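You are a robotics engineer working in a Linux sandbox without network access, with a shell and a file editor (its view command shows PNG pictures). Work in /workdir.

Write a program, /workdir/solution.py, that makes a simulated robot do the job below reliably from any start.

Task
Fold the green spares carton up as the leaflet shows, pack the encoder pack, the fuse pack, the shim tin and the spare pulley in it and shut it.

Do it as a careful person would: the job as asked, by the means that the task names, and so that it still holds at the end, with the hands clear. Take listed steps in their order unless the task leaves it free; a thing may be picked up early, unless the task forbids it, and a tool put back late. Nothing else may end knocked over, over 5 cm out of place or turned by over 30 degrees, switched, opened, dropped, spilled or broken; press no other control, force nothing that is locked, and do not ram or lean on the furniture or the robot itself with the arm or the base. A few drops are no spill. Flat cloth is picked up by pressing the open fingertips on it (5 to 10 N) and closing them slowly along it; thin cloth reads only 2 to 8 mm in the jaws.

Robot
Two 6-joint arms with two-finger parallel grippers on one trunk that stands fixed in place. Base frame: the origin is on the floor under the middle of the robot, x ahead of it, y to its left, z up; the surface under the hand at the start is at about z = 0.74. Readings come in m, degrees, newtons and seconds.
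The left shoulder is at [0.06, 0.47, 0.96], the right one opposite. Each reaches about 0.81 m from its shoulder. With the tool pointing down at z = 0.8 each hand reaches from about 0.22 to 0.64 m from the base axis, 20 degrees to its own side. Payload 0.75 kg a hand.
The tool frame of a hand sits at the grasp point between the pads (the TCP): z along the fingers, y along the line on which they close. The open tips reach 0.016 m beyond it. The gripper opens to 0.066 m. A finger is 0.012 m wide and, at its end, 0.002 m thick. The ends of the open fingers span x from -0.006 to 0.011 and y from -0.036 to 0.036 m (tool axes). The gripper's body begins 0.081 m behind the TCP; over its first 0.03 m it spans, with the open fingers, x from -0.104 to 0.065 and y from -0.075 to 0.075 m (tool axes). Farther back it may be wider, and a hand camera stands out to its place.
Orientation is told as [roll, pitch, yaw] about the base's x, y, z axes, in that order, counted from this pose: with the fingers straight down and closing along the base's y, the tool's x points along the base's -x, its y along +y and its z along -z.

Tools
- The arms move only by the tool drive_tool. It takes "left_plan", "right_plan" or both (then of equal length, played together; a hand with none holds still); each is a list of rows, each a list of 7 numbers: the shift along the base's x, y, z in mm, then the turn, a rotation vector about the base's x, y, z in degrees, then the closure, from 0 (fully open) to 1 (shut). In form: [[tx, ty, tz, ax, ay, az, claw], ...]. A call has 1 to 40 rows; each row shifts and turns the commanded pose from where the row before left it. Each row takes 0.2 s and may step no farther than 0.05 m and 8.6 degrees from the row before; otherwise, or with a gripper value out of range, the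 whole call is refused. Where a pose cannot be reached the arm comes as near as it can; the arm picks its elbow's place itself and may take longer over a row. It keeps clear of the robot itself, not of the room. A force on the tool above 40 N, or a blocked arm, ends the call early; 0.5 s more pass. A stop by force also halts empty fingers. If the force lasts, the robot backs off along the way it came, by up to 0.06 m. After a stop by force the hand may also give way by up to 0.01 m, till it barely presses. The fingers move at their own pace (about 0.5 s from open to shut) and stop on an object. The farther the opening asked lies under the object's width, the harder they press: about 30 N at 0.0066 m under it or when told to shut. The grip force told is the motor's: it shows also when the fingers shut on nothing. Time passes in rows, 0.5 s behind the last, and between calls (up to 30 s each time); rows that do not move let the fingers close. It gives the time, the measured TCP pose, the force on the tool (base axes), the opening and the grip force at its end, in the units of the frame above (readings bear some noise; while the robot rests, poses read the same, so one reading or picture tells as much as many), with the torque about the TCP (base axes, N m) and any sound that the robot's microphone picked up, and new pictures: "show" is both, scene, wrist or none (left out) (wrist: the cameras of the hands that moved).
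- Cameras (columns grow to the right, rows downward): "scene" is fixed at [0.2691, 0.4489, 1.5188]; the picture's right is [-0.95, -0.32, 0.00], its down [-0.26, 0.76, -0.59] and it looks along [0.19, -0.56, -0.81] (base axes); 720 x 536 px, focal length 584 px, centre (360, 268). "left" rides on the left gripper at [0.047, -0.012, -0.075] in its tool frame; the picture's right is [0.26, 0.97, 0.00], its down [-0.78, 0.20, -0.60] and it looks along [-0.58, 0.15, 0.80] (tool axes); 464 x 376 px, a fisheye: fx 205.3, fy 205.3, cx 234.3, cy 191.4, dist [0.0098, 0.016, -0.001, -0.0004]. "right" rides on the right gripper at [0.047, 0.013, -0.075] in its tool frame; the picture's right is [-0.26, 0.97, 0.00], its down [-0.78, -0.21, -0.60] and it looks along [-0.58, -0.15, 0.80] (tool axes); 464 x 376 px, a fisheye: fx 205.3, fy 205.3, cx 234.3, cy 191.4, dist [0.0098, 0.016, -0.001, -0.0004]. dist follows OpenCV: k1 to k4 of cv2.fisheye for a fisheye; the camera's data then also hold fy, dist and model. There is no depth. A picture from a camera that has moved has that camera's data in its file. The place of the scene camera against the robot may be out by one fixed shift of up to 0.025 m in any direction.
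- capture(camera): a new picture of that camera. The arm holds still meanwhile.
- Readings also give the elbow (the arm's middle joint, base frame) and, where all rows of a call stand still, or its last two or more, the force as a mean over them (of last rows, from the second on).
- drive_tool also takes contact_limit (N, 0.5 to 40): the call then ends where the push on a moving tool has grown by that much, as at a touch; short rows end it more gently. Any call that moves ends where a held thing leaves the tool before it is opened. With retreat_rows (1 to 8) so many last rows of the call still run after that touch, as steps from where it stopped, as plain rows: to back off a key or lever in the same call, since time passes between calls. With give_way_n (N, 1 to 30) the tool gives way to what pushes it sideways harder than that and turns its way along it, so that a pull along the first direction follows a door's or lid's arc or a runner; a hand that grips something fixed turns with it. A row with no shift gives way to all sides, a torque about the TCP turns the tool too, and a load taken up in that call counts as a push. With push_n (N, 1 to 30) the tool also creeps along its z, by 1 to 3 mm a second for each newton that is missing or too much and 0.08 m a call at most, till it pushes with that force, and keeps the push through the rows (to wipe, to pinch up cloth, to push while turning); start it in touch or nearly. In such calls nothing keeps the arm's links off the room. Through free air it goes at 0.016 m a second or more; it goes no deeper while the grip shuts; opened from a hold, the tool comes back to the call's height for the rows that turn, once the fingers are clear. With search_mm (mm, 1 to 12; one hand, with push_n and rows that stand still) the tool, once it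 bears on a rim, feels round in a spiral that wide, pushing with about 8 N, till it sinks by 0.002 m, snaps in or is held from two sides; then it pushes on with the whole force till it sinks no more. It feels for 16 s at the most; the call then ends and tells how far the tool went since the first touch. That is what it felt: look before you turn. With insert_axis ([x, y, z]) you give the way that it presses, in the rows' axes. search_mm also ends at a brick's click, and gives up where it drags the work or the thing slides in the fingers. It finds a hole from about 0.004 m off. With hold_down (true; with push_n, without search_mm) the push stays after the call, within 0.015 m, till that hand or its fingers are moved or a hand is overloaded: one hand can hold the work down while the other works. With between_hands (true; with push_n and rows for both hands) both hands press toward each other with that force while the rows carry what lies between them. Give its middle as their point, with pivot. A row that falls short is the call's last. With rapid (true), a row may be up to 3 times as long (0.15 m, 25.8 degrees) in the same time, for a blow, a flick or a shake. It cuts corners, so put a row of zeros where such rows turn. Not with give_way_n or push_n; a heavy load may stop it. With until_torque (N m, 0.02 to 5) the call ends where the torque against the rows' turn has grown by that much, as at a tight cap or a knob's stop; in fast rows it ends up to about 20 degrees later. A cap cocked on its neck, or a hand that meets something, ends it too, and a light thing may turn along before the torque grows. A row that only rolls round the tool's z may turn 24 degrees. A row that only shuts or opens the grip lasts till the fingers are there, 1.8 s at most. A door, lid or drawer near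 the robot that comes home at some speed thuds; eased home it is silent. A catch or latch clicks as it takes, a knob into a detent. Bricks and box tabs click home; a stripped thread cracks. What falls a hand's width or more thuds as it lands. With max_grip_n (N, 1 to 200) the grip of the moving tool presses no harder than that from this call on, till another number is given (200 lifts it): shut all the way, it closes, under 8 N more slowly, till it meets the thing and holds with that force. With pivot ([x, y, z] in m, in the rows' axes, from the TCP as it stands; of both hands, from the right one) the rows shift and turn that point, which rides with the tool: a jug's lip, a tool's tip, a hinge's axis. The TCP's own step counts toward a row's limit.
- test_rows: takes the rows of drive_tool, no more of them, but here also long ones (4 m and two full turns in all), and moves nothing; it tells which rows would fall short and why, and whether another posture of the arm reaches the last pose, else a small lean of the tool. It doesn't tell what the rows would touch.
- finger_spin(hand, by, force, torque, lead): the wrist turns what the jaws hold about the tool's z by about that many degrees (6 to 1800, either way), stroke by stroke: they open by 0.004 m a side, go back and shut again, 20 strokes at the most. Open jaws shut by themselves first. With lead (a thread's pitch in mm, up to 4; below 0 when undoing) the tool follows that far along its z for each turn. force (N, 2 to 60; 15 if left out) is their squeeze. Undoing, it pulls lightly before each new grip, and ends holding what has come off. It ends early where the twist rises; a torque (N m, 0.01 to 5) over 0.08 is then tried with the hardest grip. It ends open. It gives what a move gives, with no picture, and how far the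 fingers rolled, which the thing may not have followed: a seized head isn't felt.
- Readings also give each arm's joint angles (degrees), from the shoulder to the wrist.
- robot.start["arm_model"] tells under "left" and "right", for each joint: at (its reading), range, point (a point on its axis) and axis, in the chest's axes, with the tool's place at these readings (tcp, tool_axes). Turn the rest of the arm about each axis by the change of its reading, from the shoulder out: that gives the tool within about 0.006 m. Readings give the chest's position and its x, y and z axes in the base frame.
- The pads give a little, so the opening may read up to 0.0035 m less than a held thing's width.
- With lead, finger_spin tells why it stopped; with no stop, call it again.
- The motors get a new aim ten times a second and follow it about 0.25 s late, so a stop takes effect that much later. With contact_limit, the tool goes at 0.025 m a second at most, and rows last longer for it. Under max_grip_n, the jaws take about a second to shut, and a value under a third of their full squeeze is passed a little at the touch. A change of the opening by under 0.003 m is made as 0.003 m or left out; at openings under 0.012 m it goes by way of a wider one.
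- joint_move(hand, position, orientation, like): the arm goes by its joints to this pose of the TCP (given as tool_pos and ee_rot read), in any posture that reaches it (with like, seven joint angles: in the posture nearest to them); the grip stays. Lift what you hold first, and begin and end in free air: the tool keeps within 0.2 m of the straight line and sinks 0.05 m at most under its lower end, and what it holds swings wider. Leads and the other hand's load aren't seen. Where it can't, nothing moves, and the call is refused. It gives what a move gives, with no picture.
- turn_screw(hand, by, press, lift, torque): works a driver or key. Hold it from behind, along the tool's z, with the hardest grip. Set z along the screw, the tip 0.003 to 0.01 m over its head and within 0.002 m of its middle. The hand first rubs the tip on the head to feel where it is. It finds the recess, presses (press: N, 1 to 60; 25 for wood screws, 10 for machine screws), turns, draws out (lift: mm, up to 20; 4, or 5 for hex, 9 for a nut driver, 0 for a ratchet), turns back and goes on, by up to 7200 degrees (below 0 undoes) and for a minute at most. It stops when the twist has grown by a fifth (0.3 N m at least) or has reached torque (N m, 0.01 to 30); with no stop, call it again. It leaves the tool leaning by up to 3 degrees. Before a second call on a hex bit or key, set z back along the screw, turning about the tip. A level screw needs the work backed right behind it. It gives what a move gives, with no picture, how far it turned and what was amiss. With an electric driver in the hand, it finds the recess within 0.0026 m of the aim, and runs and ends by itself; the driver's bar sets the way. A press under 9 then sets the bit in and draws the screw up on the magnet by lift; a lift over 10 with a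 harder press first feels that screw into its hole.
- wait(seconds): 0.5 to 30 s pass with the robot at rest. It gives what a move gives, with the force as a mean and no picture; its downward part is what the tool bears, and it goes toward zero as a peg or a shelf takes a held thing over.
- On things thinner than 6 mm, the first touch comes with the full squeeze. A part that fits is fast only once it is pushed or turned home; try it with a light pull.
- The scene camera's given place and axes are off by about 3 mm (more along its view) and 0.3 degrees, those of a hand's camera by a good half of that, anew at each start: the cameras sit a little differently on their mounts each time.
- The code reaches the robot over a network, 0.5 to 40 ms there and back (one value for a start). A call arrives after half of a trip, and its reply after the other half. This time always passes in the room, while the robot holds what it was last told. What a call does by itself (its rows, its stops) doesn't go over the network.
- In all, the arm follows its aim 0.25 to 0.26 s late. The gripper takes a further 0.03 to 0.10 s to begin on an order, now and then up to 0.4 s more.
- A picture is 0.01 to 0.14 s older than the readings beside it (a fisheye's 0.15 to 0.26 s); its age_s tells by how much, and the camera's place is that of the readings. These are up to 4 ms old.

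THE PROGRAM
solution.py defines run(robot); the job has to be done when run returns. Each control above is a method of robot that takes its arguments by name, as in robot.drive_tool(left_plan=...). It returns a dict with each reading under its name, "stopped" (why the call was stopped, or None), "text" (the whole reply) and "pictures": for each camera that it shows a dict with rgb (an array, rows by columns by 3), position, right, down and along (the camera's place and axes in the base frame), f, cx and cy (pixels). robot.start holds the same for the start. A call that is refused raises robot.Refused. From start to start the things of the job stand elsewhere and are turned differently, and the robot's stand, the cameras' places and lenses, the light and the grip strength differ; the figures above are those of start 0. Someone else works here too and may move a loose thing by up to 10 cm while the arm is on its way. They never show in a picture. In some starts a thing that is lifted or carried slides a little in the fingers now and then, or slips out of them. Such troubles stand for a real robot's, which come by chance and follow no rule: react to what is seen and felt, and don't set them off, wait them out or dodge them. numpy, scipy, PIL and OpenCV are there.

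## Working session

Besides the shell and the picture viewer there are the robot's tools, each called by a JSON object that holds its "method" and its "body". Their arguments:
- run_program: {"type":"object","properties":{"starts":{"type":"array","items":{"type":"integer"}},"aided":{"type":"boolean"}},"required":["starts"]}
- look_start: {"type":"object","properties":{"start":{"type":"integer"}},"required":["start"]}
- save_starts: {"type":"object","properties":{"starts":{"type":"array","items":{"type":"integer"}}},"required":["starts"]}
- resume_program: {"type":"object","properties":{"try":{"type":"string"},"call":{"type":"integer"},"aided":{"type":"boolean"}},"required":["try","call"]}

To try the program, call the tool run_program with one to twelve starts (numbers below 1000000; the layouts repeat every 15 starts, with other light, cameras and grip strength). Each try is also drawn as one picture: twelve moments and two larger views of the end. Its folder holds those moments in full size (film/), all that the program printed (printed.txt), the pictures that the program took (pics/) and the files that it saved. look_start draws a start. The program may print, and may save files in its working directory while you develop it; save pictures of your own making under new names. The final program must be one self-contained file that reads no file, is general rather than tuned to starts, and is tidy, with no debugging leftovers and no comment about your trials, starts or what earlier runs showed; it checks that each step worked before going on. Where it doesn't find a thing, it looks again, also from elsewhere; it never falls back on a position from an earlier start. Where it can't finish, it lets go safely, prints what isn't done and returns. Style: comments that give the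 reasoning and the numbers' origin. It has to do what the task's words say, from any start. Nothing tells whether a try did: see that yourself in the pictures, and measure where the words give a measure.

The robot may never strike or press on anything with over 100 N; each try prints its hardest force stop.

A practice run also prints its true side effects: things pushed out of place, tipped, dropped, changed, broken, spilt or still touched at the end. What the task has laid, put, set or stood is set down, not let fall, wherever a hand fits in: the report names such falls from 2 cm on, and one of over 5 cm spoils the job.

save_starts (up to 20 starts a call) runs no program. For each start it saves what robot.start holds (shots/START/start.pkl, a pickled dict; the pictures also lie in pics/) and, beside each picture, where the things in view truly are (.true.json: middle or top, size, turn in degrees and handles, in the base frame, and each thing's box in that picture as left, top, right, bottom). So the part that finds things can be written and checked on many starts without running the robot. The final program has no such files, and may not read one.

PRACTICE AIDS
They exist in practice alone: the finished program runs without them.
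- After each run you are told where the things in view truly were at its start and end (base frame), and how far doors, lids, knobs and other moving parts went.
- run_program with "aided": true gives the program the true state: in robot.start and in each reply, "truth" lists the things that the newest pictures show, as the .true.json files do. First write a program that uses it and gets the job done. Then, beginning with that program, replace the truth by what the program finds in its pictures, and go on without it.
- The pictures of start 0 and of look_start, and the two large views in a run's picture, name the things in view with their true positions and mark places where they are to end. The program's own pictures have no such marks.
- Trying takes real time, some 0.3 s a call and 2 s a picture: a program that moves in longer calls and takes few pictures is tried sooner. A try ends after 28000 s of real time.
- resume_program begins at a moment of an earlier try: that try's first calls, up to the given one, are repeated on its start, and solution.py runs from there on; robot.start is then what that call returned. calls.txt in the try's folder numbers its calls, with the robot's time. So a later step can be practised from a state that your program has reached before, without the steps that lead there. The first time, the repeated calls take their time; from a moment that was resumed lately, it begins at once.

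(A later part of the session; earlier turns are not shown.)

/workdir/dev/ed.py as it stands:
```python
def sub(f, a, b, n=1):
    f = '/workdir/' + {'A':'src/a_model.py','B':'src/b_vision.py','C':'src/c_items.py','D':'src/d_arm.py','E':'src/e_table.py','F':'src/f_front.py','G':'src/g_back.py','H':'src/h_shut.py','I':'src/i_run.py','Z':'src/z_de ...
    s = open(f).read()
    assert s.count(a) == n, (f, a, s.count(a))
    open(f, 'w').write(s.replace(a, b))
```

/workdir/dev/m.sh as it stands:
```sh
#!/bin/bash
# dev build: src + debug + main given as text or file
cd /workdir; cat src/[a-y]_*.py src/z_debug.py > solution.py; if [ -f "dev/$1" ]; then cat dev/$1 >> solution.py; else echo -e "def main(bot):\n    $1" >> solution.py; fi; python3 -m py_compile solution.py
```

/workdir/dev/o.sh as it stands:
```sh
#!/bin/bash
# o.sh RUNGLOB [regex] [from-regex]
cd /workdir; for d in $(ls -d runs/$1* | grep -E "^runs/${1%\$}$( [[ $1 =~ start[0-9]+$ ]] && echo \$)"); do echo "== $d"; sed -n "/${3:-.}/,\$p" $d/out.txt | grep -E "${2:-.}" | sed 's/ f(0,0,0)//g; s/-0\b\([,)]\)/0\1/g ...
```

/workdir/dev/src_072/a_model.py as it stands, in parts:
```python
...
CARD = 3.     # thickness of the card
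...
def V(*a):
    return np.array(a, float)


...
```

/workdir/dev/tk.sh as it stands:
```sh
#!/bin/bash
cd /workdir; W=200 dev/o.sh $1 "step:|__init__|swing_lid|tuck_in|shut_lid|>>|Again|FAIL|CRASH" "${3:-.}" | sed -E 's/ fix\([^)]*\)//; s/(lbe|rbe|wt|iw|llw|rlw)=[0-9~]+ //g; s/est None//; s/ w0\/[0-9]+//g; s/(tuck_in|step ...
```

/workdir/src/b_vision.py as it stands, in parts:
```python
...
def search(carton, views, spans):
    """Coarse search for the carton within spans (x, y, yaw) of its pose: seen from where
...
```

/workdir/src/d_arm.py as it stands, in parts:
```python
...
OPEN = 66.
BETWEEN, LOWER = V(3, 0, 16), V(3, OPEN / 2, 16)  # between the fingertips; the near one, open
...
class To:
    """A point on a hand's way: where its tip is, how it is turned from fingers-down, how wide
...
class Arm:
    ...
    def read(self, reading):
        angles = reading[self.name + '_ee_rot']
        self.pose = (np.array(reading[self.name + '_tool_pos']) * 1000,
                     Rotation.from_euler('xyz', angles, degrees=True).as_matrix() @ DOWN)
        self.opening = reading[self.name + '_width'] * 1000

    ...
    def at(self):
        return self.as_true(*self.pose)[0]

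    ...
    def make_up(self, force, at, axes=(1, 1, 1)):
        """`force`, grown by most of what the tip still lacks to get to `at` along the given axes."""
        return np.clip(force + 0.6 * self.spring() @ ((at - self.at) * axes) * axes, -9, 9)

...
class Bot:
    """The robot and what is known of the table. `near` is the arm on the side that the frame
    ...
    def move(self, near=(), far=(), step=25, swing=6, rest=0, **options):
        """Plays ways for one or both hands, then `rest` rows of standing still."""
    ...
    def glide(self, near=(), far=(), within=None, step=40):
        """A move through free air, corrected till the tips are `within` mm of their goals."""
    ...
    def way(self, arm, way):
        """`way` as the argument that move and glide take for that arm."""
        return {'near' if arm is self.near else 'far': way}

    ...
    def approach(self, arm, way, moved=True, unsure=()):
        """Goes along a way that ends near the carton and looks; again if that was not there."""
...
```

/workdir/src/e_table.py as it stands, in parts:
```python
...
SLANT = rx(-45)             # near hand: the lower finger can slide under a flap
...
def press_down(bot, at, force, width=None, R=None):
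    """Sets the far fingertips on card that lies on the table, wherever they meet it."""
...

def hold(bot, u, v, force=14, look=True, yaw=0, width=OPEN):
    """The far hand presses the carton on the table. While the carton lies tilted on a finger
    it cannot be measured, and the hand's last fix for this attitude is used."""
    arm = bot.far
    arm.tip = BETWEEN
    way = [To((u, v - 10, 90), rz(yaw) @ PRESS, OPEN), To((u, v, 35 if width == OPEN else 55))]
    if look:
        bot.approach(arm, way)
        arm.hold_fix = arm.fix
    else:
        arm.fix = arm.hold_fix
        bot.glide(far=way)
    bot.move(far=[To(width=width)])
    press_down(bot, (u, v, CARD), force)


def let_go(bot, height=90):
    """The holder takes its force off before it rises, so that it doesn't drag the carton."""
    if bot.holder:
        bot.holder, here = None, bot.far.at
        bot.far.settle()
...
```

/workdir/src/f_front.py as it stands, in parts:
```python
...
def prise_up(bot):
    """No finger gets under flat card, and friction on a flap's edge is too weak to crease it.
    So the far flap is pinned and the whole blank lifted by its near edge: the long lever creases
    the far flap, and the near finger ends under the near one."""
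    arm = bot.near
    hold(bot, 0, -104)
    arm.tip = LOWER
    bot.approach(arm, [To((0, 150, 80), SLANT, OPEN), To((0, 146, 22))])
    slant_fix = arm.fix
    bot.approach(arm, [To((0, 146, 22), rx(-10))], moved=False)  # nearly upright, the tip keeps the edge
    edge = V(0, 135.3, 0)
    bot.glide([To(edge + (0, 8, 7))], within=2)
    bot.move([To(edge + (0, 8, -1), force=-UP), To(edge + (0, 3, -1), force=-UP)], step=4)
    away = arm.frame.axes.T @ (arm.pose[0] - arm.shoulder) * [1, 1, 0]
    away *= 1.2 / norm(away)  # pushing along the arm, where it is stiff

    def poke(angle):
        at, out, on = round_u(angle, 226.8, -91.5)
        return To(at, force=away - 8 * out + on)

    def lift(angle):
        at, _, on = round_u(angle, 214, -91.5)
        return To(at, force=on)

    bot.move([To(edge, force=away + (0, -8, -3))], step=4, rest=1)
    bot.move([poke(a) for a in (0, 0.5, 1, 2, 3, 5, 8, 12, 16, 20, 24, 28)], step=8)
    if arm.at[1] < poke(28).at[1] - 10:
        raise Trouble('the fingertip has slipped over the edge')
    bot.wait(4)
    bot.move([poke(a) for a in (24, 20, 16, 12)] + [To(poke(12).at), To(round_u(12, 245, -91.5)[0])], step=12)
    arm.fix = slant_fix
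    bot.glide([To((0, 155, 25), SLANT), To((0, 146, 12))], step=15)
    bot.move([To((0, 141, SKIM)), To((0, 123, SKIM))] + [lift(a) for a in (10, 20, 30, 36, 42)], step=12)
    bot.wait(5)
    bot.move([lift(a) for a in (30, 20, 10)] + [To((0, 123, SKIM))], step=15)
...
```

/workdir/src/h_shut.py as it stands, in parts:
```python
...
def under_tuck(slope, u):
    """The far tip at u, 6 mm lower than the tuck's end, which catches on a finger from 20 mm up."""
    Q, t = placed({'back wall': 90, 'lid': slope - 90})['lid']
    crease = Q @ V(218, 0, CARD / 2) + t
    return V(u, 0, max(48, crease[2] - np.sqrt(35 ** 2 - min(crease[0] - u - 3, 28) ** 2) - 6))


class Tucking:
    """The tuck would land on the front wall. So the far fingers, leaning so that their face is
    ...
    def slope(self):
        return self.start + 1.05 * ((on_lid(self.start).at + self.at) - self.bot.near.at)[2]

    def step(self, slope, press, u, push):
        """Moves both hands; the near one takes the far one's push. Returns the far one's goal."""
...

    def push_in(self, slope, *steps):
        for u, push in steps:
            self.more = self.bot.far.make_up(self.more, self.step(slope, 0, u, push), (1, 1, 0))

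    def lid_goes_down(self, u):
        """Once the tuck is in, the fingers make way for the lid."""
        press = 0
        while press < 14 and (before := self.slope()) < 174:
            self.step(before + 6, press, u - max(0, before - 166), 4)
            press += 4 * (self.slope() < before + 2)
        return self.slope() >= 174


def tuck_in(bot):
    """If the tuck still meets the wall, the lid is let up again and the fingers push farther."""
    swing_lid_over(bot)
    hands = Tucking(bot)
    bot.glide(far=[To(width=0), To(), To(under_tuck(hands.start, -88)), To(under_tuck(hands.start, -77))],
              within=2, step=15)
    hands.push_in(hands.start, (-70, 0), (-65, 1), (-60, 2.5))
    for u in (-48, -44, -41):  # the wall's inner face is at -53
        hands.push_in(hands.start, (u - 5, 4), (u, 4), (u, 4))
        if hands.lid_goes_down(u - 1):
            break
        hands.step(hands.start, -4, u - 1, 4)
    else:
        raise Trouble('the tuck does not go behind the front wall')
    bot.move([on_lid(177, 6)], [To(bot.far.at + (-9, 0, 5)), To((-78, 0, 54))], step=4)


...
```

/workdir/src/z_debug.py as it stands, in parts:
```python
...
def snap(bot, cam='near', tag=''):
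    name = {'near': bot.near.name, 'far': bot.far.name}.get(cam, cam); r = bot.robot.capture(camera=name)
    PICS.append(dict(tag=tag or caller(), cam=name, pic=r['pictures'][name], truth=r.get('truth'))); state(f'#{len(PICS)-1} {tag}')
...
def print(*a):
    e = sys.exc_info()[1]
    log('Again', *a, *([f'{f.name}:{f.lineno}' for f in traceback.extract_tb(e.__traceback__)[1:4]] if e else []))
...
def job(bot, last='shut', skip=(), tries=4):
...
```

```bash
cd /workdir; W=200 dev/o.sh 082_start11 ">>|Again|MARK|NEAR" "MARK locked" | cut -c1-200 | sed 's/ fix([^)]*)//' | head -90
```

```text
== runs/082_start11
MARK locked call 236 t 399.0
   >> #34 hold:1315 r m0.79 true (378,25,-6) est (-1.4,2.3,-0.9)  rs=92~88 lbe=-39 rbe=-38
   >> #35 hold:1315 l m0.90 true (378,24,-7) est (0.6,-0.9,0.4) tilt 1 lbe=-39 rbe=-38
   >> #36 slide:1372 l m0.94 true (390,3,-2) est (2.6,-3.5,0.5)  lbe=-39 rbe=-38
   >> #37 hold:1315 l m0.85 true (390,3,-2) est (1.8,-3.4,0.3)  lbe=-39 rbe=-38
   >> #38 sweep_ear:1504 r m0.89 true (390,2,-2) est (1.5,0.6,-0.3)  lbe=-39 rbe=-38
   >> #39 fold_back_ear:1698 r m0.83 true (390,3,-2) est (1.8,0.3,-0.4)  lbe=-39 rbe=96
MARK bear1 call 278 t 467.0
   >> #40 hold:1315 r m0.81 true (390,3,-2) est (4.5,-1.2,-1.7)  lbe=-39 rbe=96 fw=89~86
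   >> #41 sweep_ear:1504 l m0.92 true (391,4,-2) est (0.5,-4.5,-0.6)  lbe=-39 rbe=96 fw=89~86
   >> #42 fold_back_ear:1698 l m0.77 true (391,4,-2) est (0.0,-5.0,-0.0)  lbe=91 rbe=96 fw=89~86
MARK bear2 call 300 t 508.4
   >> #43 grip_front:1706 r m0.77 true (390,3,-2) est (-0.5,2.7,-0.1)  lbe=91 rbe=96 fw=89~85
   >> #44 float_lid:1754 l m0.90 true (352,-3,0) est (-0.3,2.3,-0.1)  lbe=91 rbe=96 fw=89~85
   >> #45 float_lid:1770 l m0.86 true (355,-7,-1) est (-0.0,3.7,0.2)  lbe=91 rbe=96 fw=89~85 bw=-0~14
   >> #46 fold_flap:1807 l m0.83 true (355,-7,-1) est (1.6,2.0,0.3)  lbe=91 rbe=96 fw=89~85 bw=14
   >> #47 lower_lid:1784 r m0.78 true (355,-7,-1) est (1.7,1.9,0.1)  lbe=91 rbe=96 fw=89~85 bw=14
   >> #48 fold_flap:1819 l m0.88 true (354,-11,-1) est (2.5,5.6,-0.0) tilt 13 lbe=91 rbe=96 fw=89~85 bw=13~0 llw=55
   >> #49 fold_wing:1839 l m0.74 true (352,-12,-1) est (0.9,1.7,-0.7)  lbe=91 rbe=96 fw=89~85 bw=13 llw=100
MARK wing1 call 358 t 611.0
   >> #50 fold_flap:1807 r m0.87 true (352,-12,-1) est (4.2,-3.6,-1.9)  lbe=91 rbe=96 fw=89~85 bw=13 llw=100
   >> #51 lower_lid:1784 l m0.72 true (352,-12,-1) est (4.0,-3.2,-1.5)  lbe=91 rbe=96 fw=89~85 bw=13 llw=100
   >> #52 fold_flap:1819 r m0.88 true (353,-7,-1) est (3.1,-8.0,-1.3) tilt 13 lbe=91 rbe=96 fw=89~85 bw=13~0 llw=100 rlw=50
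   >> #53 fold_wing:1839 r m0.84 true (350,-7,-1) est (1.5,-1.0,1.0)  lbe=91 rbe=96 fw=89~85 bw=13 llw=100 rlw=103
MARK wing2 call 387 t 659.3
   >> #54 grip_front:1706 r m0.75 true (350,-7,-1) est (-1.2,4.0,0.6)  lbe=91 rbe=96 fw=89~85 bw=13 llw=100 rlw=103
   >> #55 bring:1734 r m0.84 true (382,-111,90) est (0.3,5.3,0.2)  lbe=91 rbe=96 bw=12 llw=100 rlw=103
   >> #56 fold_flap:1807 l m0.84 true (382,-111,90) est (0.9,4.6,-0.2)  lbe=91 rbe=96 fw=89~85 bw=12 llw=100 rlw=103
   >> #57 lower_lid:1784 r m0.89 true (382,-111,90) est (0.9,4.7,-0.2)  lbe=91 rbe=96 fw=89~85 bw=12 llw=100 rlw=103
   >> #58 fold_flap:1819 l m0.67* true (384,-110,90) est (-1.1,3.5,-0.2) tilt 12 lbe=91 rbe=96 fw=89~85 bw=12~0 llw=100 rlw=103 lf=68
   >> #59 fold_tuck:1848 l m0.81 true (383,-113,90) est (-1.1,2.2,0.2)  lbe=91 rbe=96 fw=89~85 bw=12 llw=100 rlw=103 lf=66
MARK tuck call 421 t 724.6
   >> #60 grip_front:1706 r m0.82 true (383,-113,90) est (-1.2,5.4,0.5)  lbe=91 rbe=96 bw=12 llw=100 rlw=103 lf=66
   >> #61 raise_back_wall:1863 l m0.92 true (383,-109,90) est (-0.1,2.7,-0.1)  lbe=91 rbe=96 fw=90~85 iw=93~90 bw=12 llw=100 rlw=103 lf=65
   >> #62 raise_back_wall:1867 l m0.89 true (383,-109,90) est (-0.3,2.7,0.4)  lbe=91 rbe=96 fw=90~85 iw=93~90 bw=12~49 llw=100 rlw=103 lf=65
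MARK back call 437 t 759.6
   >> #63 grip_front:1706 r m0.82 true (383,-109,90) est (-2.8,4.5,0.4)  lbe=91 rbe=96 wt=86 bw=47 llw=100 rlw=103 lf=65
   >> #64 bring:1734 r m0.83 true (348,-9,0) est (-3.2,7.0,0.2)  lbe=91 rbe=96 wt=86 iw=94~90 bw=46 llw=100 rlw=103 lf=65
   >> #66 put_in:1924 l m0.59* true (348,-9,0) est (-0.9,-1.7,-2.1)  lbe=91 rbe=96 wt=86 iw=94~90 bw=46 llw=100 rlw=103 lf=65
   >> #67 put_in:1927 l m0.86 true (347,-8,0) est (-2.2,-3.5,-1.6)  lbe=91 rbe=96 fw=89~85 wt=86 iw=94~90 bw=46 llw=100 rlw=103 lf=65
MARK penc call 467 t 811.3
   >> #69 put_in:1924 r m0.85 true (347,-8,0) est (-4.0,3.1,1.2)  lbe=91 rbe=96 fw=89~85 wt=86 iw=94~90 bw=46 llw=100 rlw=103 lf=65
   >> #70 put_in:1927 r m0.84 true (347,-8,0) est (-6.1,5.8,0.9)  lbe=91 rbe=96 fw=89~85 wt=86 iw=94~90 bw=46 llw=100 rlw=103 lf=65
MARK pfus call 486 t 837.7
   >> #72 put_in:1924 r m0.81 true (347,-8,0) est (-5.2,5.6,1.2)  lbe=91 rbe=96 fw=89~85 wt=86 iw=94~90 bw=46 llw=100 rlw=103 lf=65
   >> #73 put_in:1927 r m0.87 true (347,-9,0) est (-5.5,6.6,0.7)  lbe=91~95 rbe=96~100 fw=89~84 wt=86 iw=94~90 bw=46 llw=100 rlw=103 lf=65~61
MARK pshi call 504 t 863.4
   >> #75 put_in:1924 l m0.86 true (347,-9,0) est (-5.8,-0.6,-1.2)  lbe=91~95 rbe=96~100 fw=89~85 wt=86 iw=94~90 bw=46 llw=100 rlw=103 lf=65~61
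   >> #76 put_in:1927 l m0.85 true (347,-9,0) est (-4.1,-2.6,-1.4)  lbe=91 rbe=96 fw=89~85 wt=86 iw=94~90 bw=46 llw=100 rlw=103 lf=65~61
MARK pspa call 522 t 889.8
   >> #77 grip_front:1706 r m0.74 true (347,-9,0) est (-0.9,3.2,-0.8)  lbe=91 rbe=96 fw=89~85 wt=86 iw=94~90 bw=46 llw=100 rlw=103 lf=65~61
   >> #78 bring:1734 r m0.77 true (384,-30,90) est (-1.6,4.8,0.3)  lbe=91 rbe=96 wt=84~89 iw=94~90 bw=45 llw=100 rlw=103 lf=65~61
   >> #79 grip_front:1706 r m0.81* true (384,-30,90) est (-9.3,5.2,1.1)  lbe=91 rbe=96 wt=84~89 iw=94~90 bw=45 llw=100 rlw=103 lf=65~61
[916] grip_front:1707 R(-57,78,54) e(1.2,0.8,-0.0) F(-3,1,2) w36/0 !!NEAR {'r-platform': 6}
[918] pinch:918 R(-58,54,28) e(0.1,-0.9,-0.2) F(-7,3,6) w9/21 !!NEAR {'r-platform': 6}
   >> #80 get_behind_lid:1953 l m0.77 true (385,-28,90) est (-10.3,5.8,0.7)  lbe=91 rbe=96 fw=90~86 wt=85~89 iw=96~90 bw=45 llw=100 rlw=103 lf=65~61
[944] crease_lid:1969 R(-60,81,62) e(-0.3,-1.3,-0.3) F(7,-3,-5) w20/0 !!NEAR {'r-platform': 6}
MARK crease call 550 t 946.3
   >> #81 get_behind_lid:1953 l m0.64* true (385,-27,90) est (-8.4,5.7,0.2)  lbe=91 rbe=96 wt=84~89 iw=95~90 bw=50 l=22 llw=100 rlw=103 lf=65~61
   >> #82 swing_lid_over:1987 r m0.78 true (385,-27,90) est (-7.7,5.1,0.2)  lbe=91 rbe=96 wt=84~89 iw=95~90 bw=50 l=22 llw=100 rlw=103 lf=65~61
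   >> #83 swing_lid_over:1987 r m0.85 true (385,-27,90) est (0.0,-1.8,-1.4)  lbe=91 rbe=96 wt=84~89 iw=95~90 bw=50 l=22 llw=100 rlw=103 lf=65~62
[963] swing_lid_over:1991 L(47,0,105) e(-0.1,1.8,-0.5) f(-2,0,-2) F(6,5,2) w0/16 R(-66,1,36) e(-1.4,0.9,-2.0) f(-1,2,0) F(-4,4,3) w0/16 !!NEAR {'l-carton': 7}
[964] swing_lid_over:1991 L(40,0,98) e(-1.1,0.2,-0.8) f(-3,-1,-3) F(6,5,4) w0/16 R(-66,1,36) e(-0.9,1.0,-1.8) f(-1,2,0) F(-4,2,4) w0/17 !!NEAR {'l-carton': 1}
[965] swing_lid_over:1991 L(34,1,94) e(0.2,0.5,-1.5) f(-2,0,-2) F(7,6,3) w0/16 R(-65,1,36) e(-0.2,1.1,-1.9) f(-2,2,0) F(-3,1,2) w0/16 !!NEAR {'l-carton': 1}
[966] swing_lid_over:1991 L(28,1,89) e(-0.2,0.4,-2.1) f(-2,0,-3) F(7,5,3) w0/16 R(-65,1,36) e(-0.2,1.2,-2.0) f(-3,3,0) F(-1,1,3) w0/16 !!NEAR {'l-carton': 2}
[966] swing_lid_over:1991 L(23,1,84) e(1.3,0.3,-1.0) f(0,1,-2) F(6,4,5) w0/15 R(-68,0,33) e(-3.1,0.3,-4.7) f(-5,3,0) F(-2,3,2) w0/15 !!NEAR {'l-carton': 1}
[967] swing_lid_over:1991 L(15,1,75) e(2.4,1.1,-3.0) f(0,0,-3) F(7,6,4) w0/16 R(-69,1,33) e(-3.7,0.6,-5.0) f(-4,3,0) F(-3,4,2) w0/16 !!NEAR {'l-carton': 1}
   >> #84 __init__:2012 r m0.85 true (385,-26,89) est (3.1,-0.3,0.2)  lbe=92 rbe=96 wt=84~89 iw=95~90 bw=91 l=60 llw=100 rlw=103 lf=65
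[973] step:2025 L(12,3,75) e(1.5,0.8,-3.0) f(0,0,-3) F(5,4,4) w0/16 R(-70,1,74) e(-0.2,0.7,-0.2) F(-5,6,2) w0/15 !!NEAR {'l-carton': 8}
[974] step:2025 L(11,3,75) e(1.3,0.7,-3.1) f(-1,0,-3) F(6,3,3) w0/16 R(-66,0,71) e(-0.8,0.2,0.2) f(2,-1,0) F(-7,7,3) w0/16 !!NEAR {'l-carton': 8}
[975] step:2025 L(10,3,76) e(0.3,0.3,-2.1) f(-2,0,-3) F(5,2,4) w0/16 R(-60,0,67) e(-0.2,-0.3,0.5) f(4,-1,0) F(-8,7,2) w0/15 !!NEAR {'l-carton': 8}
[976] step:2025 L(10,3,76) e(-0.0,0.1,-1.9) f(-3,0,-3) F(8,2,6) w0/15 R(-52,-1,64) e(0.7,-0.8,-0.4) f(5,-1,0) F(-10,6,-1) w0/16 !!NEAR {'l-carton': 8}
[977] step:2025 L(10,3,76) e(-0.1,-0.1,-1.6) f(-3,0,-3) F(7,2,5) w0/15 R(-48,0,63) e(0.2,-0.4,0.1) f(4,0,0) F(-10,5,0) w0/16 !!NEAR {'l-carton': 8}
[978] step:2025 L(10,3,76) e(-0.3,-0.1,-1.9) f(-3,0,-3) F(9,4,5) w0/15 R(-48,0,63) e(0.4,-0.4,-0.1) f(4,0,0) F(-7,3,-2) w0/16 !!NEAR {'l-carton': 8}
[979] step:2025 L(7,3,75) e(-0.7,0.2,1.1) f(-3,0,-3) F(10,6,7) w0/15 R(-48,0,59) e(1.3,0.2,1.1) f(3,1,0) F(-2,-1,1) w0/16 !!NEAR {'l-carton': 4}
[979] step:2025 L(6,3,73) e(-1.3,0.3,0.3) f(-3,0,-7) F(6,3,8) w0/15 R(-48,1,56) e(0.7,1.1,-0.0) f(3,1,0) F(-1,-3,1) w0/16 !!NEAR {'l-carton': 3}
[980] step:2025 L(7,3,66) e(0.3,0.7,-4.8) f(-3,-1,-11) F(5,2,8) w0/16 R(-49,2,51) e(0.4,2.1,-1.1) f(3,1,0) F(-2,-3,1) w0/16 !!NEAR {'l-carton': 2}
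[981] step:2025 L(6,3,59) e(2.3,0.6,-5.3) f(-3,-1,-11) F(8,5,13) w0/16 R(-51,2,44) e(-2.2,2.3,-3.6) f(3,1,0) F(-5,-1,0) w0/15 !!NEAR {'l-carton': 0}
[982] step:2025 L(5,2,58) e(2.8,-0.6,0.5) f(-3,-1,-11) F(17,11,21) w0/15 R(-53,1,44) e(-2.9,0.9,-3.6) f(3,1,0) F(-1,-5,-4) w0/16 !!NEAR {'l-carton': 0}
[983] step:2025 L(5,2,57) e(2.6,-0.9,1.4) f(-3,0,-15) F(14,9,23) w0/16 R(-53,1,44) e(-1.9,0.5,-3.6) f(3,1,0) F(3,-9,-6) w0/16 !!NEAR {'l-carton': 1}
[984] step:2025 L(4,7,81) e(-5.6,4.0,2.7) f(-3,0,1) F(-6,-6,-5) w0/15 R(-42,6,50) e(7.1,5.9,2.4) f(3,1,0) F(-1,0,-3) w0/16 !!NEAR {'l-carton': 1}
[986] step:2025 L(7,4,83) e(-2.6,1.2,4.9) f(-2,-1,-3) F(-4,-4,2) w0/16 R(-48,3,62) e(0.7,3.4,-5.3) f(3,1,0) F(0,-1,-8) w0/15 !!NEAR {'l-carton': 8}
[987] step:2025 L(11,0,82) e(1.2,-2.5,4.1) f(-2,-2,-3) F(2,1,4) w0/15 R(-47,0,65) e(-3.1,0.1,-3.2) f(5,-1,0) F(-9,4,-2) w0/15 !!NEAR {'l-carton': 8}
[987] step:2025 L(13,-2,83) e(2.6,-4.4,4.9) f(-2,-2,-3) F(5,3,5) w0/16 R(-46,-2,67) e(-1.9,-1.7,-0.6) f(7,-3,0) F(-12,7,0) w0/15 !!NEAR {'l-carton': 8}
[992] step:2025 L(4,15,51) e(-0.9,12.1,-16.2) f(-4,1,-11) F(5,4,5) w0/15 R(-37,1,54) e(7.8,1.1,6.3) f(8,-3,0) F(-2,0,3) w0/16 !!NEAR {'l-carton': 2}
[995] tuck_in:2057 L(-2,8,49) e(-5.1,8.0,-1.9) f(0,0,-6) F(2,3,8) w0/15 R(-79,-1,53) e(-1.3,-0.5,-0.5) F(5,-8,-4) w0/15 !!NEAR {'l-carton': 1}
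[996] shut_lid:2069 L(-1,8,44) e(-4.6,7.5,1.0) f(1,0,-10) F(3,5,15) w0/16 !!NEAR {'l-carton': 0}
[1008] shut_lid:2071 L(3,1,72) e(-0.5,0.9,-0.8) F(-2,-3,-4) w0/15 !!NEAR {'l-carton': 1}
   >> #85 shut_lid:2075 r m0.42*** true (395,16,90) est (-6.9,-42.3,-0.8)  lbe=89~95 rbe=88~98 wt=84~89 iw=95~90 bw=55~88 l=60~90 llw=99 rlw=102 lf=-17~90
```

```bash
cd /workdir; for r in runs/07[1-6]* runs/082*; do [ -f $r/out.txt ] && { echo -n "${r#runs/}: "; grep -E "prise_up" $r/out.txt | grep -E "f\([-0-9]+,-[5-9],-[1-4]\)" | grep -oE "[RL]\([^)]*\) e\([^)]*\)" | tr '\n' ' ' | cut -c1-260; echo; }; done
```

```text
071_start1: R(1,134,2) e(1.0,-1.4,2.2) R(0,107,106) e(0.2,-2.1,-1.9) 

071_start2: R(-3,134,2) e(-2.5,-1.3,1.7) R(-1,108,108) e(-1.3,-1.1,0.2) 

071_start3: R(-0,134,2) e(-0.4,-1.1,1.6) R(1,106,107) e(0.7,-2.6,-1.0) 

071_start5: R(0,133,2) e(0.1,-2.1,1.8) R(-16,92,108) e(-15.6,-17.0,-0.0) 

071_start7: R(1,134,2) e(1.4,-1.5,2.3) R(2,107,107) e(1.6,-1.9,-0.7) 

071_start8: R(-0,133,1) e(-0.5,-2.1,1.0) R(-0,104,109) e(-0.4,-5.2,1.2) 

072_start13: 
073_start1: R(0,133,2) e(0.2,-2.0,2.2) R(-1,105,109) e(-0.8,-3.4,0.7) 

073_start10: R(-1,133,2) e(-1.0,-2.4,1.9) R(-2,107,106) e(-1.6,-1.3,-1.9) 

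073_start11: R(3,133,5) e(3.4,-2.1,5.5) R(2,105,110) e(1.8,-4.1,2.0) 

073_start14: R(-2,133,1) e(-2.2,-1.8,1.5) R(-1,106,108) e(-0.7,-3.2,0.3) 

073_start7: 
073_start9: R(-0,134,2) e(-0.0,-1.4,1.9) R(-0,108,107) e(-0.3,-1.2,-1.2) 

074_start11: R(-5,122,6) e(-5.1,-13.6,5.9) R(-14,92,108) e(-13.9,-16.7,0.2) R(3,133,7) e(2.5,-1.9,6.8) R(1,107,107) e(0.7,-1.6,-1.1) 

074_start15: R(-1,134,1) e(-0.7,-1.6,0.7) R(-0,106,108) e(-0.1,-2.5,0.4) 

074_start17: R(-0,133,2) e(-0.1,-2.0,1.6) R(1,107,108) e(1.0,-2.0,-0.2) 

075_start11: R(-3,123,6) e(-2.7,-11.8,6.0) R(-15,91,106) e(-15.3,-17.7,-1.6) R(4,133,6) e(4.1,-2.4,5.6) R(-15,90,107) e(-15.2,-19.0,-0.7) R(2,132,5) e(2.5,-3.4,5.4) R(-15,91,108) e(-15.3,-18.0,0.4) R(3,134,6) e(2.6,-1.7,5.9) R(-17,87,107) e(-17.0,-21.4,-1.1) 

075_start18: R(-1,134,2) e(-0.7,-1.4,1.7) R(-1,107,108) e(-0.5,-2.0,0.3) 

075_start19: R(-0,133,1) e(-0.4,-2.1,1.4) R(-1,106,108) e(-1.2,-3.2,0.2) 

075_start20: R(2,133,2) e(2.1,-2.6,2.3) R(-14,92,112) e(-14.0,-16.3,4.0) R(-15,114,2) e(-14.9,-20.9,1.8) R(-14,90,111) e(-14.2,-18.5,3.4) R(-14,116,4) e(-14.1,-19.4,4.1) R(-15,92,110) e(-15.1,-16.9,1.9) 

075_start21: R(-1,133,2) e(-1.3,-2.2,2.1) R(-1,107,107) e(-1.2,-1.7,-0.7) 

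075_start7: R(0,134,2) e(0.2,-1.5,2.1) R(1,107,106) e(1.2,-1.7,-2.1) 

076_start11: 
082_start11: R(2,135,4) e(2.5,-0.3,4.0) R(1,108,108) e(1.2,-0.4,0.2) 

082_start20: R(-0,133,2) e(-0.4,-1.8,2.4) R(-1,107,108) e(-1.2,-2.0,-0.2) 

082_start23: R(1,135,1) e(0.6,-0.7,0.8) R(0,107,106) e(0.1,-1.8,-1.8) 

082_start27: R(0,133,2) e(0.2,-2.0,2.1) R(-0,105,111) e(-0.3,-4.2,2.7) 

082_start28: R(1,134,3) e(1.1,-1.1,3.1) R(0,106,110) e(0.0,-3.2,1.8) 

082_start7: R(1,134,2) e(1.0,-1.4,2.2) R(-15,90,111) e(-14.5,-19.1,3.0) R(-3,133,-3) e(-3.1,-2.1,-3.0) R(-7,98,109) e(-6.6,-11.0,1.0) R(-4,133,-3) e(-3.5,-2.2,-2.7) R(-9,95,108) e(-9.1,-13.3,0.1) R(-2,133,-1) e(-1.9,-2.6,-1.0) R(-10,95,108) e(-10.4,-13.3,0.5) 
```

```bash
cd /workdir; W=220 dev/o.sh 082_start11 "step:|tuck_in|shut_lid|Again" "#84" | head -34 | sed 's/ !!NEAR.*//' | tail -22; python3 dev/mont.py 082_start11 84,85 2 700
```

```text
[982] step:2025 L(5,2,58) e(2.8,-0.6,0.5) f(-3,-1,-11) F(17,11,21) w0/15 R(-53,1,44) e(-2.9,0.9,-3.6) f(3,1,0) F(-1,-5,-4) w0/16
[983] step:2025 L(5,2,57) e(2.6,-0.9,1.4) f(-3,0,-15) F(14,9,23) w0/16 R(-53,1,44) e(-1.9,0.5,-3.6) f(3,1,0) F(3,-9,-6) w0/16
[984] step:2025 L(4,7,81) e(-5.6,4.0,2.7) f(-3,0,1) F(-6,-6,-5) w0/15 R(-42,6,50) e(7.1,5.9,2.4) f(3,1,0) F(-1,0,-3) w0/16
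[986] step:2025 L(7,4,83) e(-2.6,1.2,4.9) f(-2,-1,-3) F(-4,-4,2) w0/16 R(-48,3,62) e(0.7,3.4,-5.3) f(3,1,0) F(0,-1,-8) w0/15
[987] step:2025 L(11,0,82) e(1.2,-2.5,4.1) f(-2,-2,-3) F(2,1,4) w0/15 R(-47,0,65) e(-3.1,0.1,-3.2) f(5,-1,0) F(-9,4,-2) w0/15
[987] step:2025 L(13,-2,83) e(2.6,-4.4,4.9) f(-2,-2,-3) F(5,3,5) w0/16 R(-46,-2,67) e(-1.9,-1.7,-0.6) f(7,-3,0) F(-12,7,0) w0/15
[988] step:2025 L(13,-2,83) e(1.8,-4.7,3.5) f(-2,-2,-3) F(0,-3,4) w0/15 R(-46,-2,68) e(-0.7,-2.3,-2.6) f(8,-3,0) F(-3,-4,-9) w0/15 
[989] step:2025 L(14,-3,84) e(2.6,-5.1,4.1) f(-2,-1,-7) F(-1,-3,4) w0/16 R(-45,-3,70) e(0.1,-3.1,-1.5) f(8,-3,0) F(1,-7,-7) w0/16 
[990] step:2025 L(16,-2,82) e(3.9,-4.5,1.1) f(-2,-1,-11) F(-1,-5,7) w0/16 R(-45,-2,72) e(0.1,-1.5,-2.5) f(8,-3,0) F(3,-8,-9) w0/16 
[990] step:2025 L(20,-3,69) e(9.0,-5.3,-10.0) f(-3,0,-11) F(5,0,7) w0/16 R(-45,-3,73) e(0.3,-2.7,3.0) f(8,-3,0) F(-5,0,1) w0/16 
[992] step:2025 L(4,15,51) e(-0.9,12.1,-16.2) f(-4,1,-11) F(5,4,5) w0/15 R(-37,1,54) e(7.8,1.1,6.3) f(8,-3,0) F(-2,0,3) w0/16
[995] tuck_in:2057 L(-2,8,49) e(-5.1,8.0,-1.9) f(0,0,-6) F(2,3,8) w0/15 R(-79,-1,53) e(-1.3,-0.5,-0.5) F(5,-8,-4) w0/15
[996] shut_lid:2069 L(-1,8,44) e(-4.6,7.5,1.0) f(1,0,-10) F(3,5,15) w0/16
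[1008] shut_lid:2071 L(3,1,72) e(-0.5,0.9,-0.8) F(-2,-3,-4) w0/15
[1010] shut_lid:2073 L(111,1,120) e(1.4,1.4,-0.2) F(-5,-7,-4) w66/0 R(-122,0,88) e(-1.9,-0.3,-1.9) F(5,-7,-5) w66/0 
   >> #85 shut_lid:2075 r m0.42*** fix(-1.3,-2.4,0.8,-1.7,2.5,0.6) true (395,16,90) est (-6.9,-42.3,-0.8)  lbe=89~95 rbe=88~98 wt=84~89 iw=95~90 bw=55~88 l=60~90 llw=99 rlw=102 lf=-17~90
Again Trying to shut the lid: the carton does not look as expected shut_lid:2075 _look:2273 look:981
[1083] tuck_in:2047 R(-77,-1,83) e(-0.3,-1.0,0.3) F(-6,6,1) w0/14 
[1084] step:2025 L(9,8,67) e(-1.9,3.8,-11.3) f(-10,-5,-13) F(3,3,3) w0/16 R(-71,1,70) e(-0.6,0.7,0.2) F(-5,4,4) w0/14
[1085] step:2025 L(9,8,65) e(-1.2,4.1,-12.8) f(-11,-5,-13) F(4,2,4) w0/16 R(-68,-3,64) e(-2.5,-2.7,1.4) f(2,-1,0) F(-8,6,4) w0/14
[1086] step:2025 L(8,11,65) e(-2.9,6.9,-12.7) f(-12,-5,-13) F(4,2,4) w0/16 R(-59,0,59) e(1.4,0.2,1.3) f(4,0,0) F(-8,5,4) w0/15
[1087] step:2025 L(6,12,65) e(-4.1,8.5,-12.7) f(-13,-5,-13) F(4,3,2) w0/16 R(-50,2,56) e(3.2,2.2,1.4) f(4,0,0) F(-9,5,4) w0/14
```

```bash
cd /workdir; cat > dev/tucks.py <<'E'
import sys,glob,re
for pat in sys.argv[1:]:
  for f in sorted(glob.glob(f'/workdir/runs/{pat}*/out.txt')):
    L=open(f).read().split('\n'); o=[]
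    for l in L:
        if '__init__' in l and '>>' in l: o.append('['+' '.join(re.findall(r'\b(?:bw|l|lf)=\S+',l))+']'); n=0
        if ' step:' in l:
            n+=1
            if n<6: continue
            m=re.findall(r'[RL]\(([^)]*)\)',l); a,b=[x.split(',') for x in m[:2]]; F=re.search(r'f\(([^)]*)\)',l)[1].split(',')[2]
            o.append(f'{a[2]}/{F}:{b[0]},{b[2]}')
    if o: print(f.split('/')[-2].replace('start',''),' '.join(o)[:230], re.findall(r'end\+30.* (l=\S+)',' '.join(L)))
E
python3 dev/tucks.py 069 07 08
```

```text
072_13 [bw=91 l=61 lf=65] 77/-4:-47,59 76/-4:-48,56 73/-8:-49,51 70/-8:-49,47 69/-8:-51,46 64/-12:-51,46 57/-12:-52,46 46/-12:-50,48 ['l=94']
073_1 [bw=91 l=62 lf=76~69] 76/-3:-47,54 74/-3:-48,50 73/-3:-50,47 71/-7:-49,47 63/-11:-50,47 55/-11:-53,45 ['l=94']
073_10 [bw=91 l=59 lf=71] 77/-3:-48,63 75/-3:-48,58 73/-3:-49,53 70/-3:-50,48 69/-3:-49,46 66/-7:-48,46 62/-7:-50,46 60/-7:-51,46 55/-7:-52,45 50/-7:-54,46 ['l=93']
073_14 [bw=91 l=61 lf=76~69] 76/-4:-47,57 75/-4:-48,53 71/-8:-49,48 66/-8:-49,47 62/-8:-51,45 59/-8:-53,45 55/-8:-55,43 46/-8:-55,47 ['l=92']
073_9 [bw=91 l=62 lf=72] 76/-1:-47,56 75/-1:-47,53 73/-5:-47,50 68/-9:-48,47 61/-9:-50,46 54/-9:-53,45 ['l=93']
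074_11 [bw=91 l=58 lf=64~68] 79/-3:-47,64 77/-3:-48,61 71/-7:-49,54 66/-7:-49,46 60/-7:-50,45 56/-7:-52,45 54/-7:-54,46 54/-11:-54,45 53/-15:-55,45 81/1:-46,47 77/-3:-44,64 77/-3:-39,66 77/-3:-39,64 71/-3:-47,55 67/-3:-46,51 61/-3:-46,51 ['l=95']
074_15 [bw=91 l=60 lf=70] 78/-1:-48,60 78/-1:-46,59 76/-5:-47,57 67/-9:-47,53 60/-9:-49,45 52/-9:-52,42 ['l=95']
074_17 [bw=91 l=60 lf=71] 78/-1:-47,59 75/-1:-47,53 72/-1:-48,48 72/-1:-48,47 70/-5:-49,46 67/-5:-49,46 63/-5:-50,46 58/-5:-50,47 52/-5:-53,46 ['l=93']
075_18 [bw=91 l=60 lf=72] 77/-4:-48,60 75/-4:-48,58 72/-8:-48,53 69/-8:-48,49 67/-8:-49,46 66/-8:-50,46 62/-12:-51,46 60/-12:-52,46 55/-12:-53,45 44/-12:-50,49 ['l=93']
075_19 [bw=91 l=60 lf=67] 75/-3:-48,59 74/-3:-45,56 73/-7:-46,54 64/-11:-47,49 57/-11:-49,45 52/-11:-52,44 ['l=93']
075_21 [bw=91 l=60 lf=68] 77/-5:-47,61 76/-5:-47,58 73/-9:-48,53 70/-9:-48,49 68/-9:-48,46 66/-9:-50,45 66/-13:-50,46 56/-17:-50,46 43/-17:-47,49 ['l=94']
082_11 [bw=91 l=60 lf=65] 76/-3:-48,63 75/-3:-48,59 73/-7:-48,56 66/-11:-49,51 59/-11:-51,44 58/-11:-53,44 57/-15:-53,44 81/1:-42,50 83/-3:-48,62 82/-3:-47,65 83/-3:-46,67 83/-3:-46,68 84/-7:-45,70 82/-11:-45,72 69/-11:-45,73 51/-11:-37, []
082_20 [bw=91 l=61 lf=69] 77/-3:-47,61 75/-3:-48,57 72/-7:-48,52 68/-7:-49,47 66/-7:-51,46 58/-11:-52,47 51/-11:-53,46 ['l=93']
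082_23 [bw=91 l=63 lf=66] 76/-3:-48,53 75/-3:-47,51 73/-7:-48,48 70/-7:-48,45 70/-7:-49,45 69/-11:-50,45 58/-15:-50,46 54/-15:-53,45 ['l=91']
082_27 [bw=91 l=62~67 lf=72] 76/-3:-46,48 76/-3:-47,48 73/-7:-48,47 71/-7:-48,47 71/-7:-47,47 68/-11:-48,47 62/-11:-49,48 53/-11:-52,46 ['l=96']
082_28 [bw=91 l=59 lf=71] 76/-3:-47,62 74/-3:-48,57 71/-3:-49,51 69/-3:-50,46 69/-3:-50,46 68/-7:-49,46 63/-11:-50,46 57/-11:-51,46 50/-11:-53,45 ['l=93']
```

View /tmp/m.png

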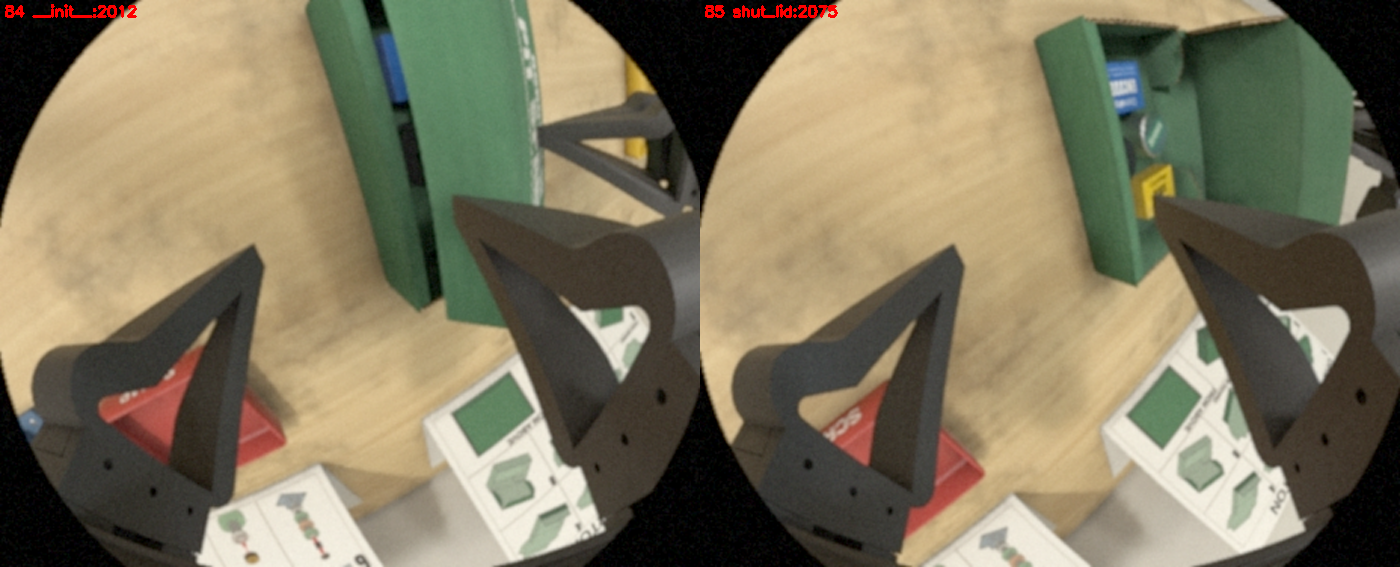

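```bash
cd /workdir; cat > /tmp/e.py <<'E'
exec(open('/workdir/dev/ed.py').read())
sub('H','''    """The far tip at u, 6 mm lower than the tuck's end, which catches on a finger from 20 mm up."""''',
'''    """The far tip at u, 6 mm lower than the tuck's end, which catches on a finger from 20 mm up.
    It stays over the wall, or the lid would wedge it there."""''')
sub('H',"V(u, 0, max(48, crease","V(u, 0, max(53, crease")
sub('H','''    def push_in(self, slope, *steps):
        for u, push in steps:
            self.more = self.bot.far.make_up(self.more, self.step(slope, 0, u, push), (1, 1, 0))
''','''    def push_in(self, end):
        self.bot.glide(far=[To(width=0), To(), To(under_tuck(self.start, -88)), To(under_tuck(self.start, -77))],
                       within=2, step=15)
        for u, push in (-70, 0), (-65, 1), (-60, 2.5), (end - 5, 4), (end, 4), (end, 4):
            self.more = self.bot.far.make_up(self.more, self.step(self.start, 0, u, push), (1, 1, 0))
''')
sub('H','''        """Once the tuck is in, the fingers make way for the lid."""''',
'''        """On the wall's top the tuck would stop it at 162 degrees. Past that, the fingers make way."""''')
sub('H',"        return self.slope() >= 174\n","        return self.slope() > 167\n")
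sub('H','''    hands = Tucking(bot)
    bot.glide(far=[To(width=0), To(), To(under_tuck(hands.start, -88)), To(under_tuck(hands.start, -77))],
              within=2, step=15)
    hands.push_in(hands.start, (-70, 0), (-65, 1), (-60, 2.5))
    for u in (-48, -44, -41):  # the wall's inner face is at -53
        hands.push_in(hands.start, (u - 5, 4), (u, 4), (u, 4))
        if hands.lid_goes_down(u - 1):
            break
        hands.step(hands.start, -4, u - 1, 4)
''','''    for u in (-48, -45, -42):  # the wall's inner face is at -53
        hands = Tucking(bot)
        hands.push_in(u)
        if hands.lid_goes_down(u - 1):
            break
        hands.step(hands.start, 0, u - 1, 4)
        hands.step(hands.start, 0, -80, 0)
''')
sub('H',"[To(bot.far.at + (-9, 0, 5)), To((-78, 0, 54))]","[To(bot.far.at + (-9, 0, 3)), To((-78, 0, 56))]")
sub('E','''def hold(bot, u, v, force=14, look=True, yaw=0, width=OPEN):
    """The far hand presses the carton on the table. While the carton lies tilted on a finger
    it cannot be measured, and the hand's last fix for this attitude is used."""
''','''def hover(bot, u, v, look=True, yaw=0, width=OPEN):
    """Brings the far hand over the place it is to hold. While the carton lies tilted on a finger
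    it cannot be measured, and the hand's last fix for this attitude is used."""
''')
sub('E','''    bot.move(far=[To(width=width)])
    press_down(bot, (u, v, CARD), force)
''','''    bot.move(far=[To(width=width)])


def hold(bot, u, v, force=14, **how):
    """The far hand presses the carton on the table."""
    hover(bot, u, v, **how)
    press_down(bot, (u, v, CARD), force)
''')
sub('F','''    hold(bot, 0, -104)
    arm.tip = LOWER
''','''    hover(bot, 0, -104)
    arm.tip = LOWER
''')
sub('F','''    edge = V(0, 135.3, 0)
''','''    press_down(bot, (0, -104, CARD), 14)  # after the looks: a flap that is bent already tilts the blank
    edge = V(0, 135.3, 0)
''')
sub('F',"poke(28).at[1] - 10:","poke(28).at[1] - 13:  # in free air, this push takes it 17 mm on")
E
python3 /tmp/e.py; grep -n "hold(bot" src/*.py; dev/m.sh "job(bot)"; grep -E "MARK (out|crease)" runs/082_start{7,11}/out.txt
```

```text
src/e_table.py:273:def hold(bot, u, v, force=14, **how):
src/e_table.py:310:        hold(bot, *spot, 9, yaw=10 - side * bot.carton.pose[2] / 2)  # the wrist is near the end of its roll
src/f_front.py:77:    hold(bot, 0, -15, look=False)
src/f_front.py:86:        hold(bot, 0, -15)
src/f_front.py:135:    hold(bot, 24, -44)
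src/f_front.py:171:    hold(bot, 60, -25, 15, look=False)
src/f_front.py:217:    hold(bot, 60, -25, 15)
src/g_back.py:20:    hold(bot, -2, -35, width=24)
runs/082_start7/out.txt:MARK out call 51 t 77.0
runs/082_start11/out.txt:MARK out call 41 t 59.7
runs/082_start11/out.txt:MARK crease call 550 t 946.3
```

```bash
cd /workdir; python3 - <<'E'
exec(open('/workdir/dev/ed.py').read())
sub('F',"""    bot.approach(arm, [To((0, 150, 80), SLANT, OPEN), To((0, 146, 22))])
    slant_fix""","""    bot.approach(arm, [To((0, 150, 80), SLANT, OPEN), To((0, 146, 22))], moved=False)
    slant_fix""")
E
cat > dev/x1.py <<'E'
_mv = Bot.move
def _mv2(s, near=(), far=(), **o):
    if len(near) == 12:
        for a, b in ((0, 4), (4, 7), (7, 9), (9, 12)): _mv(s, near[a:b], far, **o); snap(s, 'near')
    else: _mv(s, near, far, **o)
def main(bot):
    job(bot, last='side2')
E
dev/m.sh x1.py
```

```text
(no output)
```

{"method": "resume_program", "body": {"try": "082_start7", "call": 51, "aided": true}}

```text
start 7: the program ran to its end; ended at 210 s after 69 calls; force stops 0; side effects: kit box is still touched; picture: runs/083_start7/film.png
truly, at the start (base frame, m): green spares carton middle [0.378, 0.119, 0.741], turned -90.0 degrees; encoder pack middle [0.292, 0.309, 0.749], turned -34.0 degrees; green spares carton inside top [0.38, 0.119, 0.743], turned -90.0 degrees; fuse pack middle [0.341, -0.165, 0.749], turned 42.0 degrees; shim tin middle [0.561, -0.067, 0.749], turned 93.0 degrees; spare pulley middle [0.551, 0.32, 0.748], turned 26.0 degrees; green spares carton right side middle [0.379, 0.006, 0.741], turned to 0.0 degrees (shut 90.0, open 0.0); green spares carton right front ear middle [0.293, 0.005, 0.741], turned to -0.0 degrees (shut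 90.0, open 0.0); green spares carton right back ear middle [0.461, 0.006, 0.741], turned to 0.0 degrees (shut 90.0, open 0.0); green spares carton front wall middle [0.295, 0.118, 0.741], turned to -0.0 degrees (shut 90.0, open 0.0); green spares carton left side middle [0.377, 0.232, 0.741], turned to 0.0 degrees (shut 90.0, open 0.0); yellow tray middle [0.405, 0.42, 0.752], turned -180.0 degrees; scrap tray middle [0.505, -0.22, 0.754], turned -90.0 degrees; green spares carton wall top middle [0.27, 0.118, 0.741], turned to -0.0 degrees (shut 90.0, open 0.0); green spares carton left back ear middle [0.46, 0.232, 0.741], turned to 0.0 degrees (shut 90.0, open 0.0); green spares carton inner wall middle [0.245, 0.118, 0.741], turned to 0.0 degrees (shut 90.0, open 0.0)
truly, at the end (base frame, m): green spares carton middle [0.388, 0.036, 0.741], turned -90.0 degrees; encoder pack middle [0.292, 0.309, 0.749], turned -34.0 degrees; green spares carton inside top [0.39, 0.036, 0.743], turned -90.0 degrees; fuse pack middle [0.339, -0.228, 0.749], turned -2.0 degrees; shim tin middle [0.42, -0.23, 0.749], turned 93.0 degrees; spare pulley middle [0.551, 0.32, 0.748], turned 26.0 degrees; green spares carton left side middle [0.389, 0.131, 0.763], turned to 82.3 degrees (shut 90.0, open 0.0); green spares carton right side middle [0.388, -0.058, 0.763], turned to 82.0 degrees (shut 90.0, open 0.0); green spares carton front wall middle [0.305, 0.036, 0.742], turned to 0.2 degrees (shut 90.0, open 0.0); green spares carton back wall middle [0.472, 0.036, 0.741], turned to 0.0 degrees (shut 90.0, open 0.0); green spares carton left back ear middle [0.464, 0.147, 0.76], turned to -44.4 degrees (shut 90.0, open 0.0); green spares carton left front ear middle [0.31, 0.148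, 0.76], turned to -40.4 degrees (shut 90.0, open 0.0); green spares carton wall top middle [0.28, 0.037, 0.742], turned to -0.0 degrees (shut 90.0, open 0.0); green spares carton right front ear middle [0.309, -0.075, 0.76], turned to -38.3 degrees (shut 90.0, open 0.0); green spares carton inner wall middle [0.256, 0.037, 0.742], turned to -0.0 degrees (shut 90.0, open 0.0); green spares carton lid middle [0.55, 0.036, 0.742], turned to 0.0 degrees (shut 90.0, open 0.0)
truly, parts that move: green spares carton right side turns from 90 (shut) to 0 (open) degrees: 0 at the start, 0 to 160.5 on the way, 82 at the end; green spares carton right front ear turns from 90 (shut) to 0 (open) degrees: -0 at the start, -78.4 to 0.1 on the way, -38.3 at the end; green spares carton right back ear turns from 90 (shut) to 0 (open) degrees: 0 at the start, -78.3 to 0.1 on the way, -43.4 at the end; green spares carton front wall turns from 90 (shut) to 0 (open) degrees: -0 at the start, -0 to 2.1 on the way, 0.2 at the end; green spares carton left side turns from 90 (shut) to 0 (open) degrees: 0 at the start, 0 to 160.4 on the way, 82.3 at the end; green spares carton wall top turns from 90 (shut) to 0 (open) degrees: -0 at the start, -0 to -0 on the way, -0 at the end; green spares carton left back ear turns from 90 (shut) to 0 (open) degrees: 0 at the start, -77.9 to 0.1 on the way, -44.4 at the end; green spares carton inner wall turns from 90 (shut) to 0 (open) degrees: 0 at the start, 0 to 0 on the way, -0 at the end
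```

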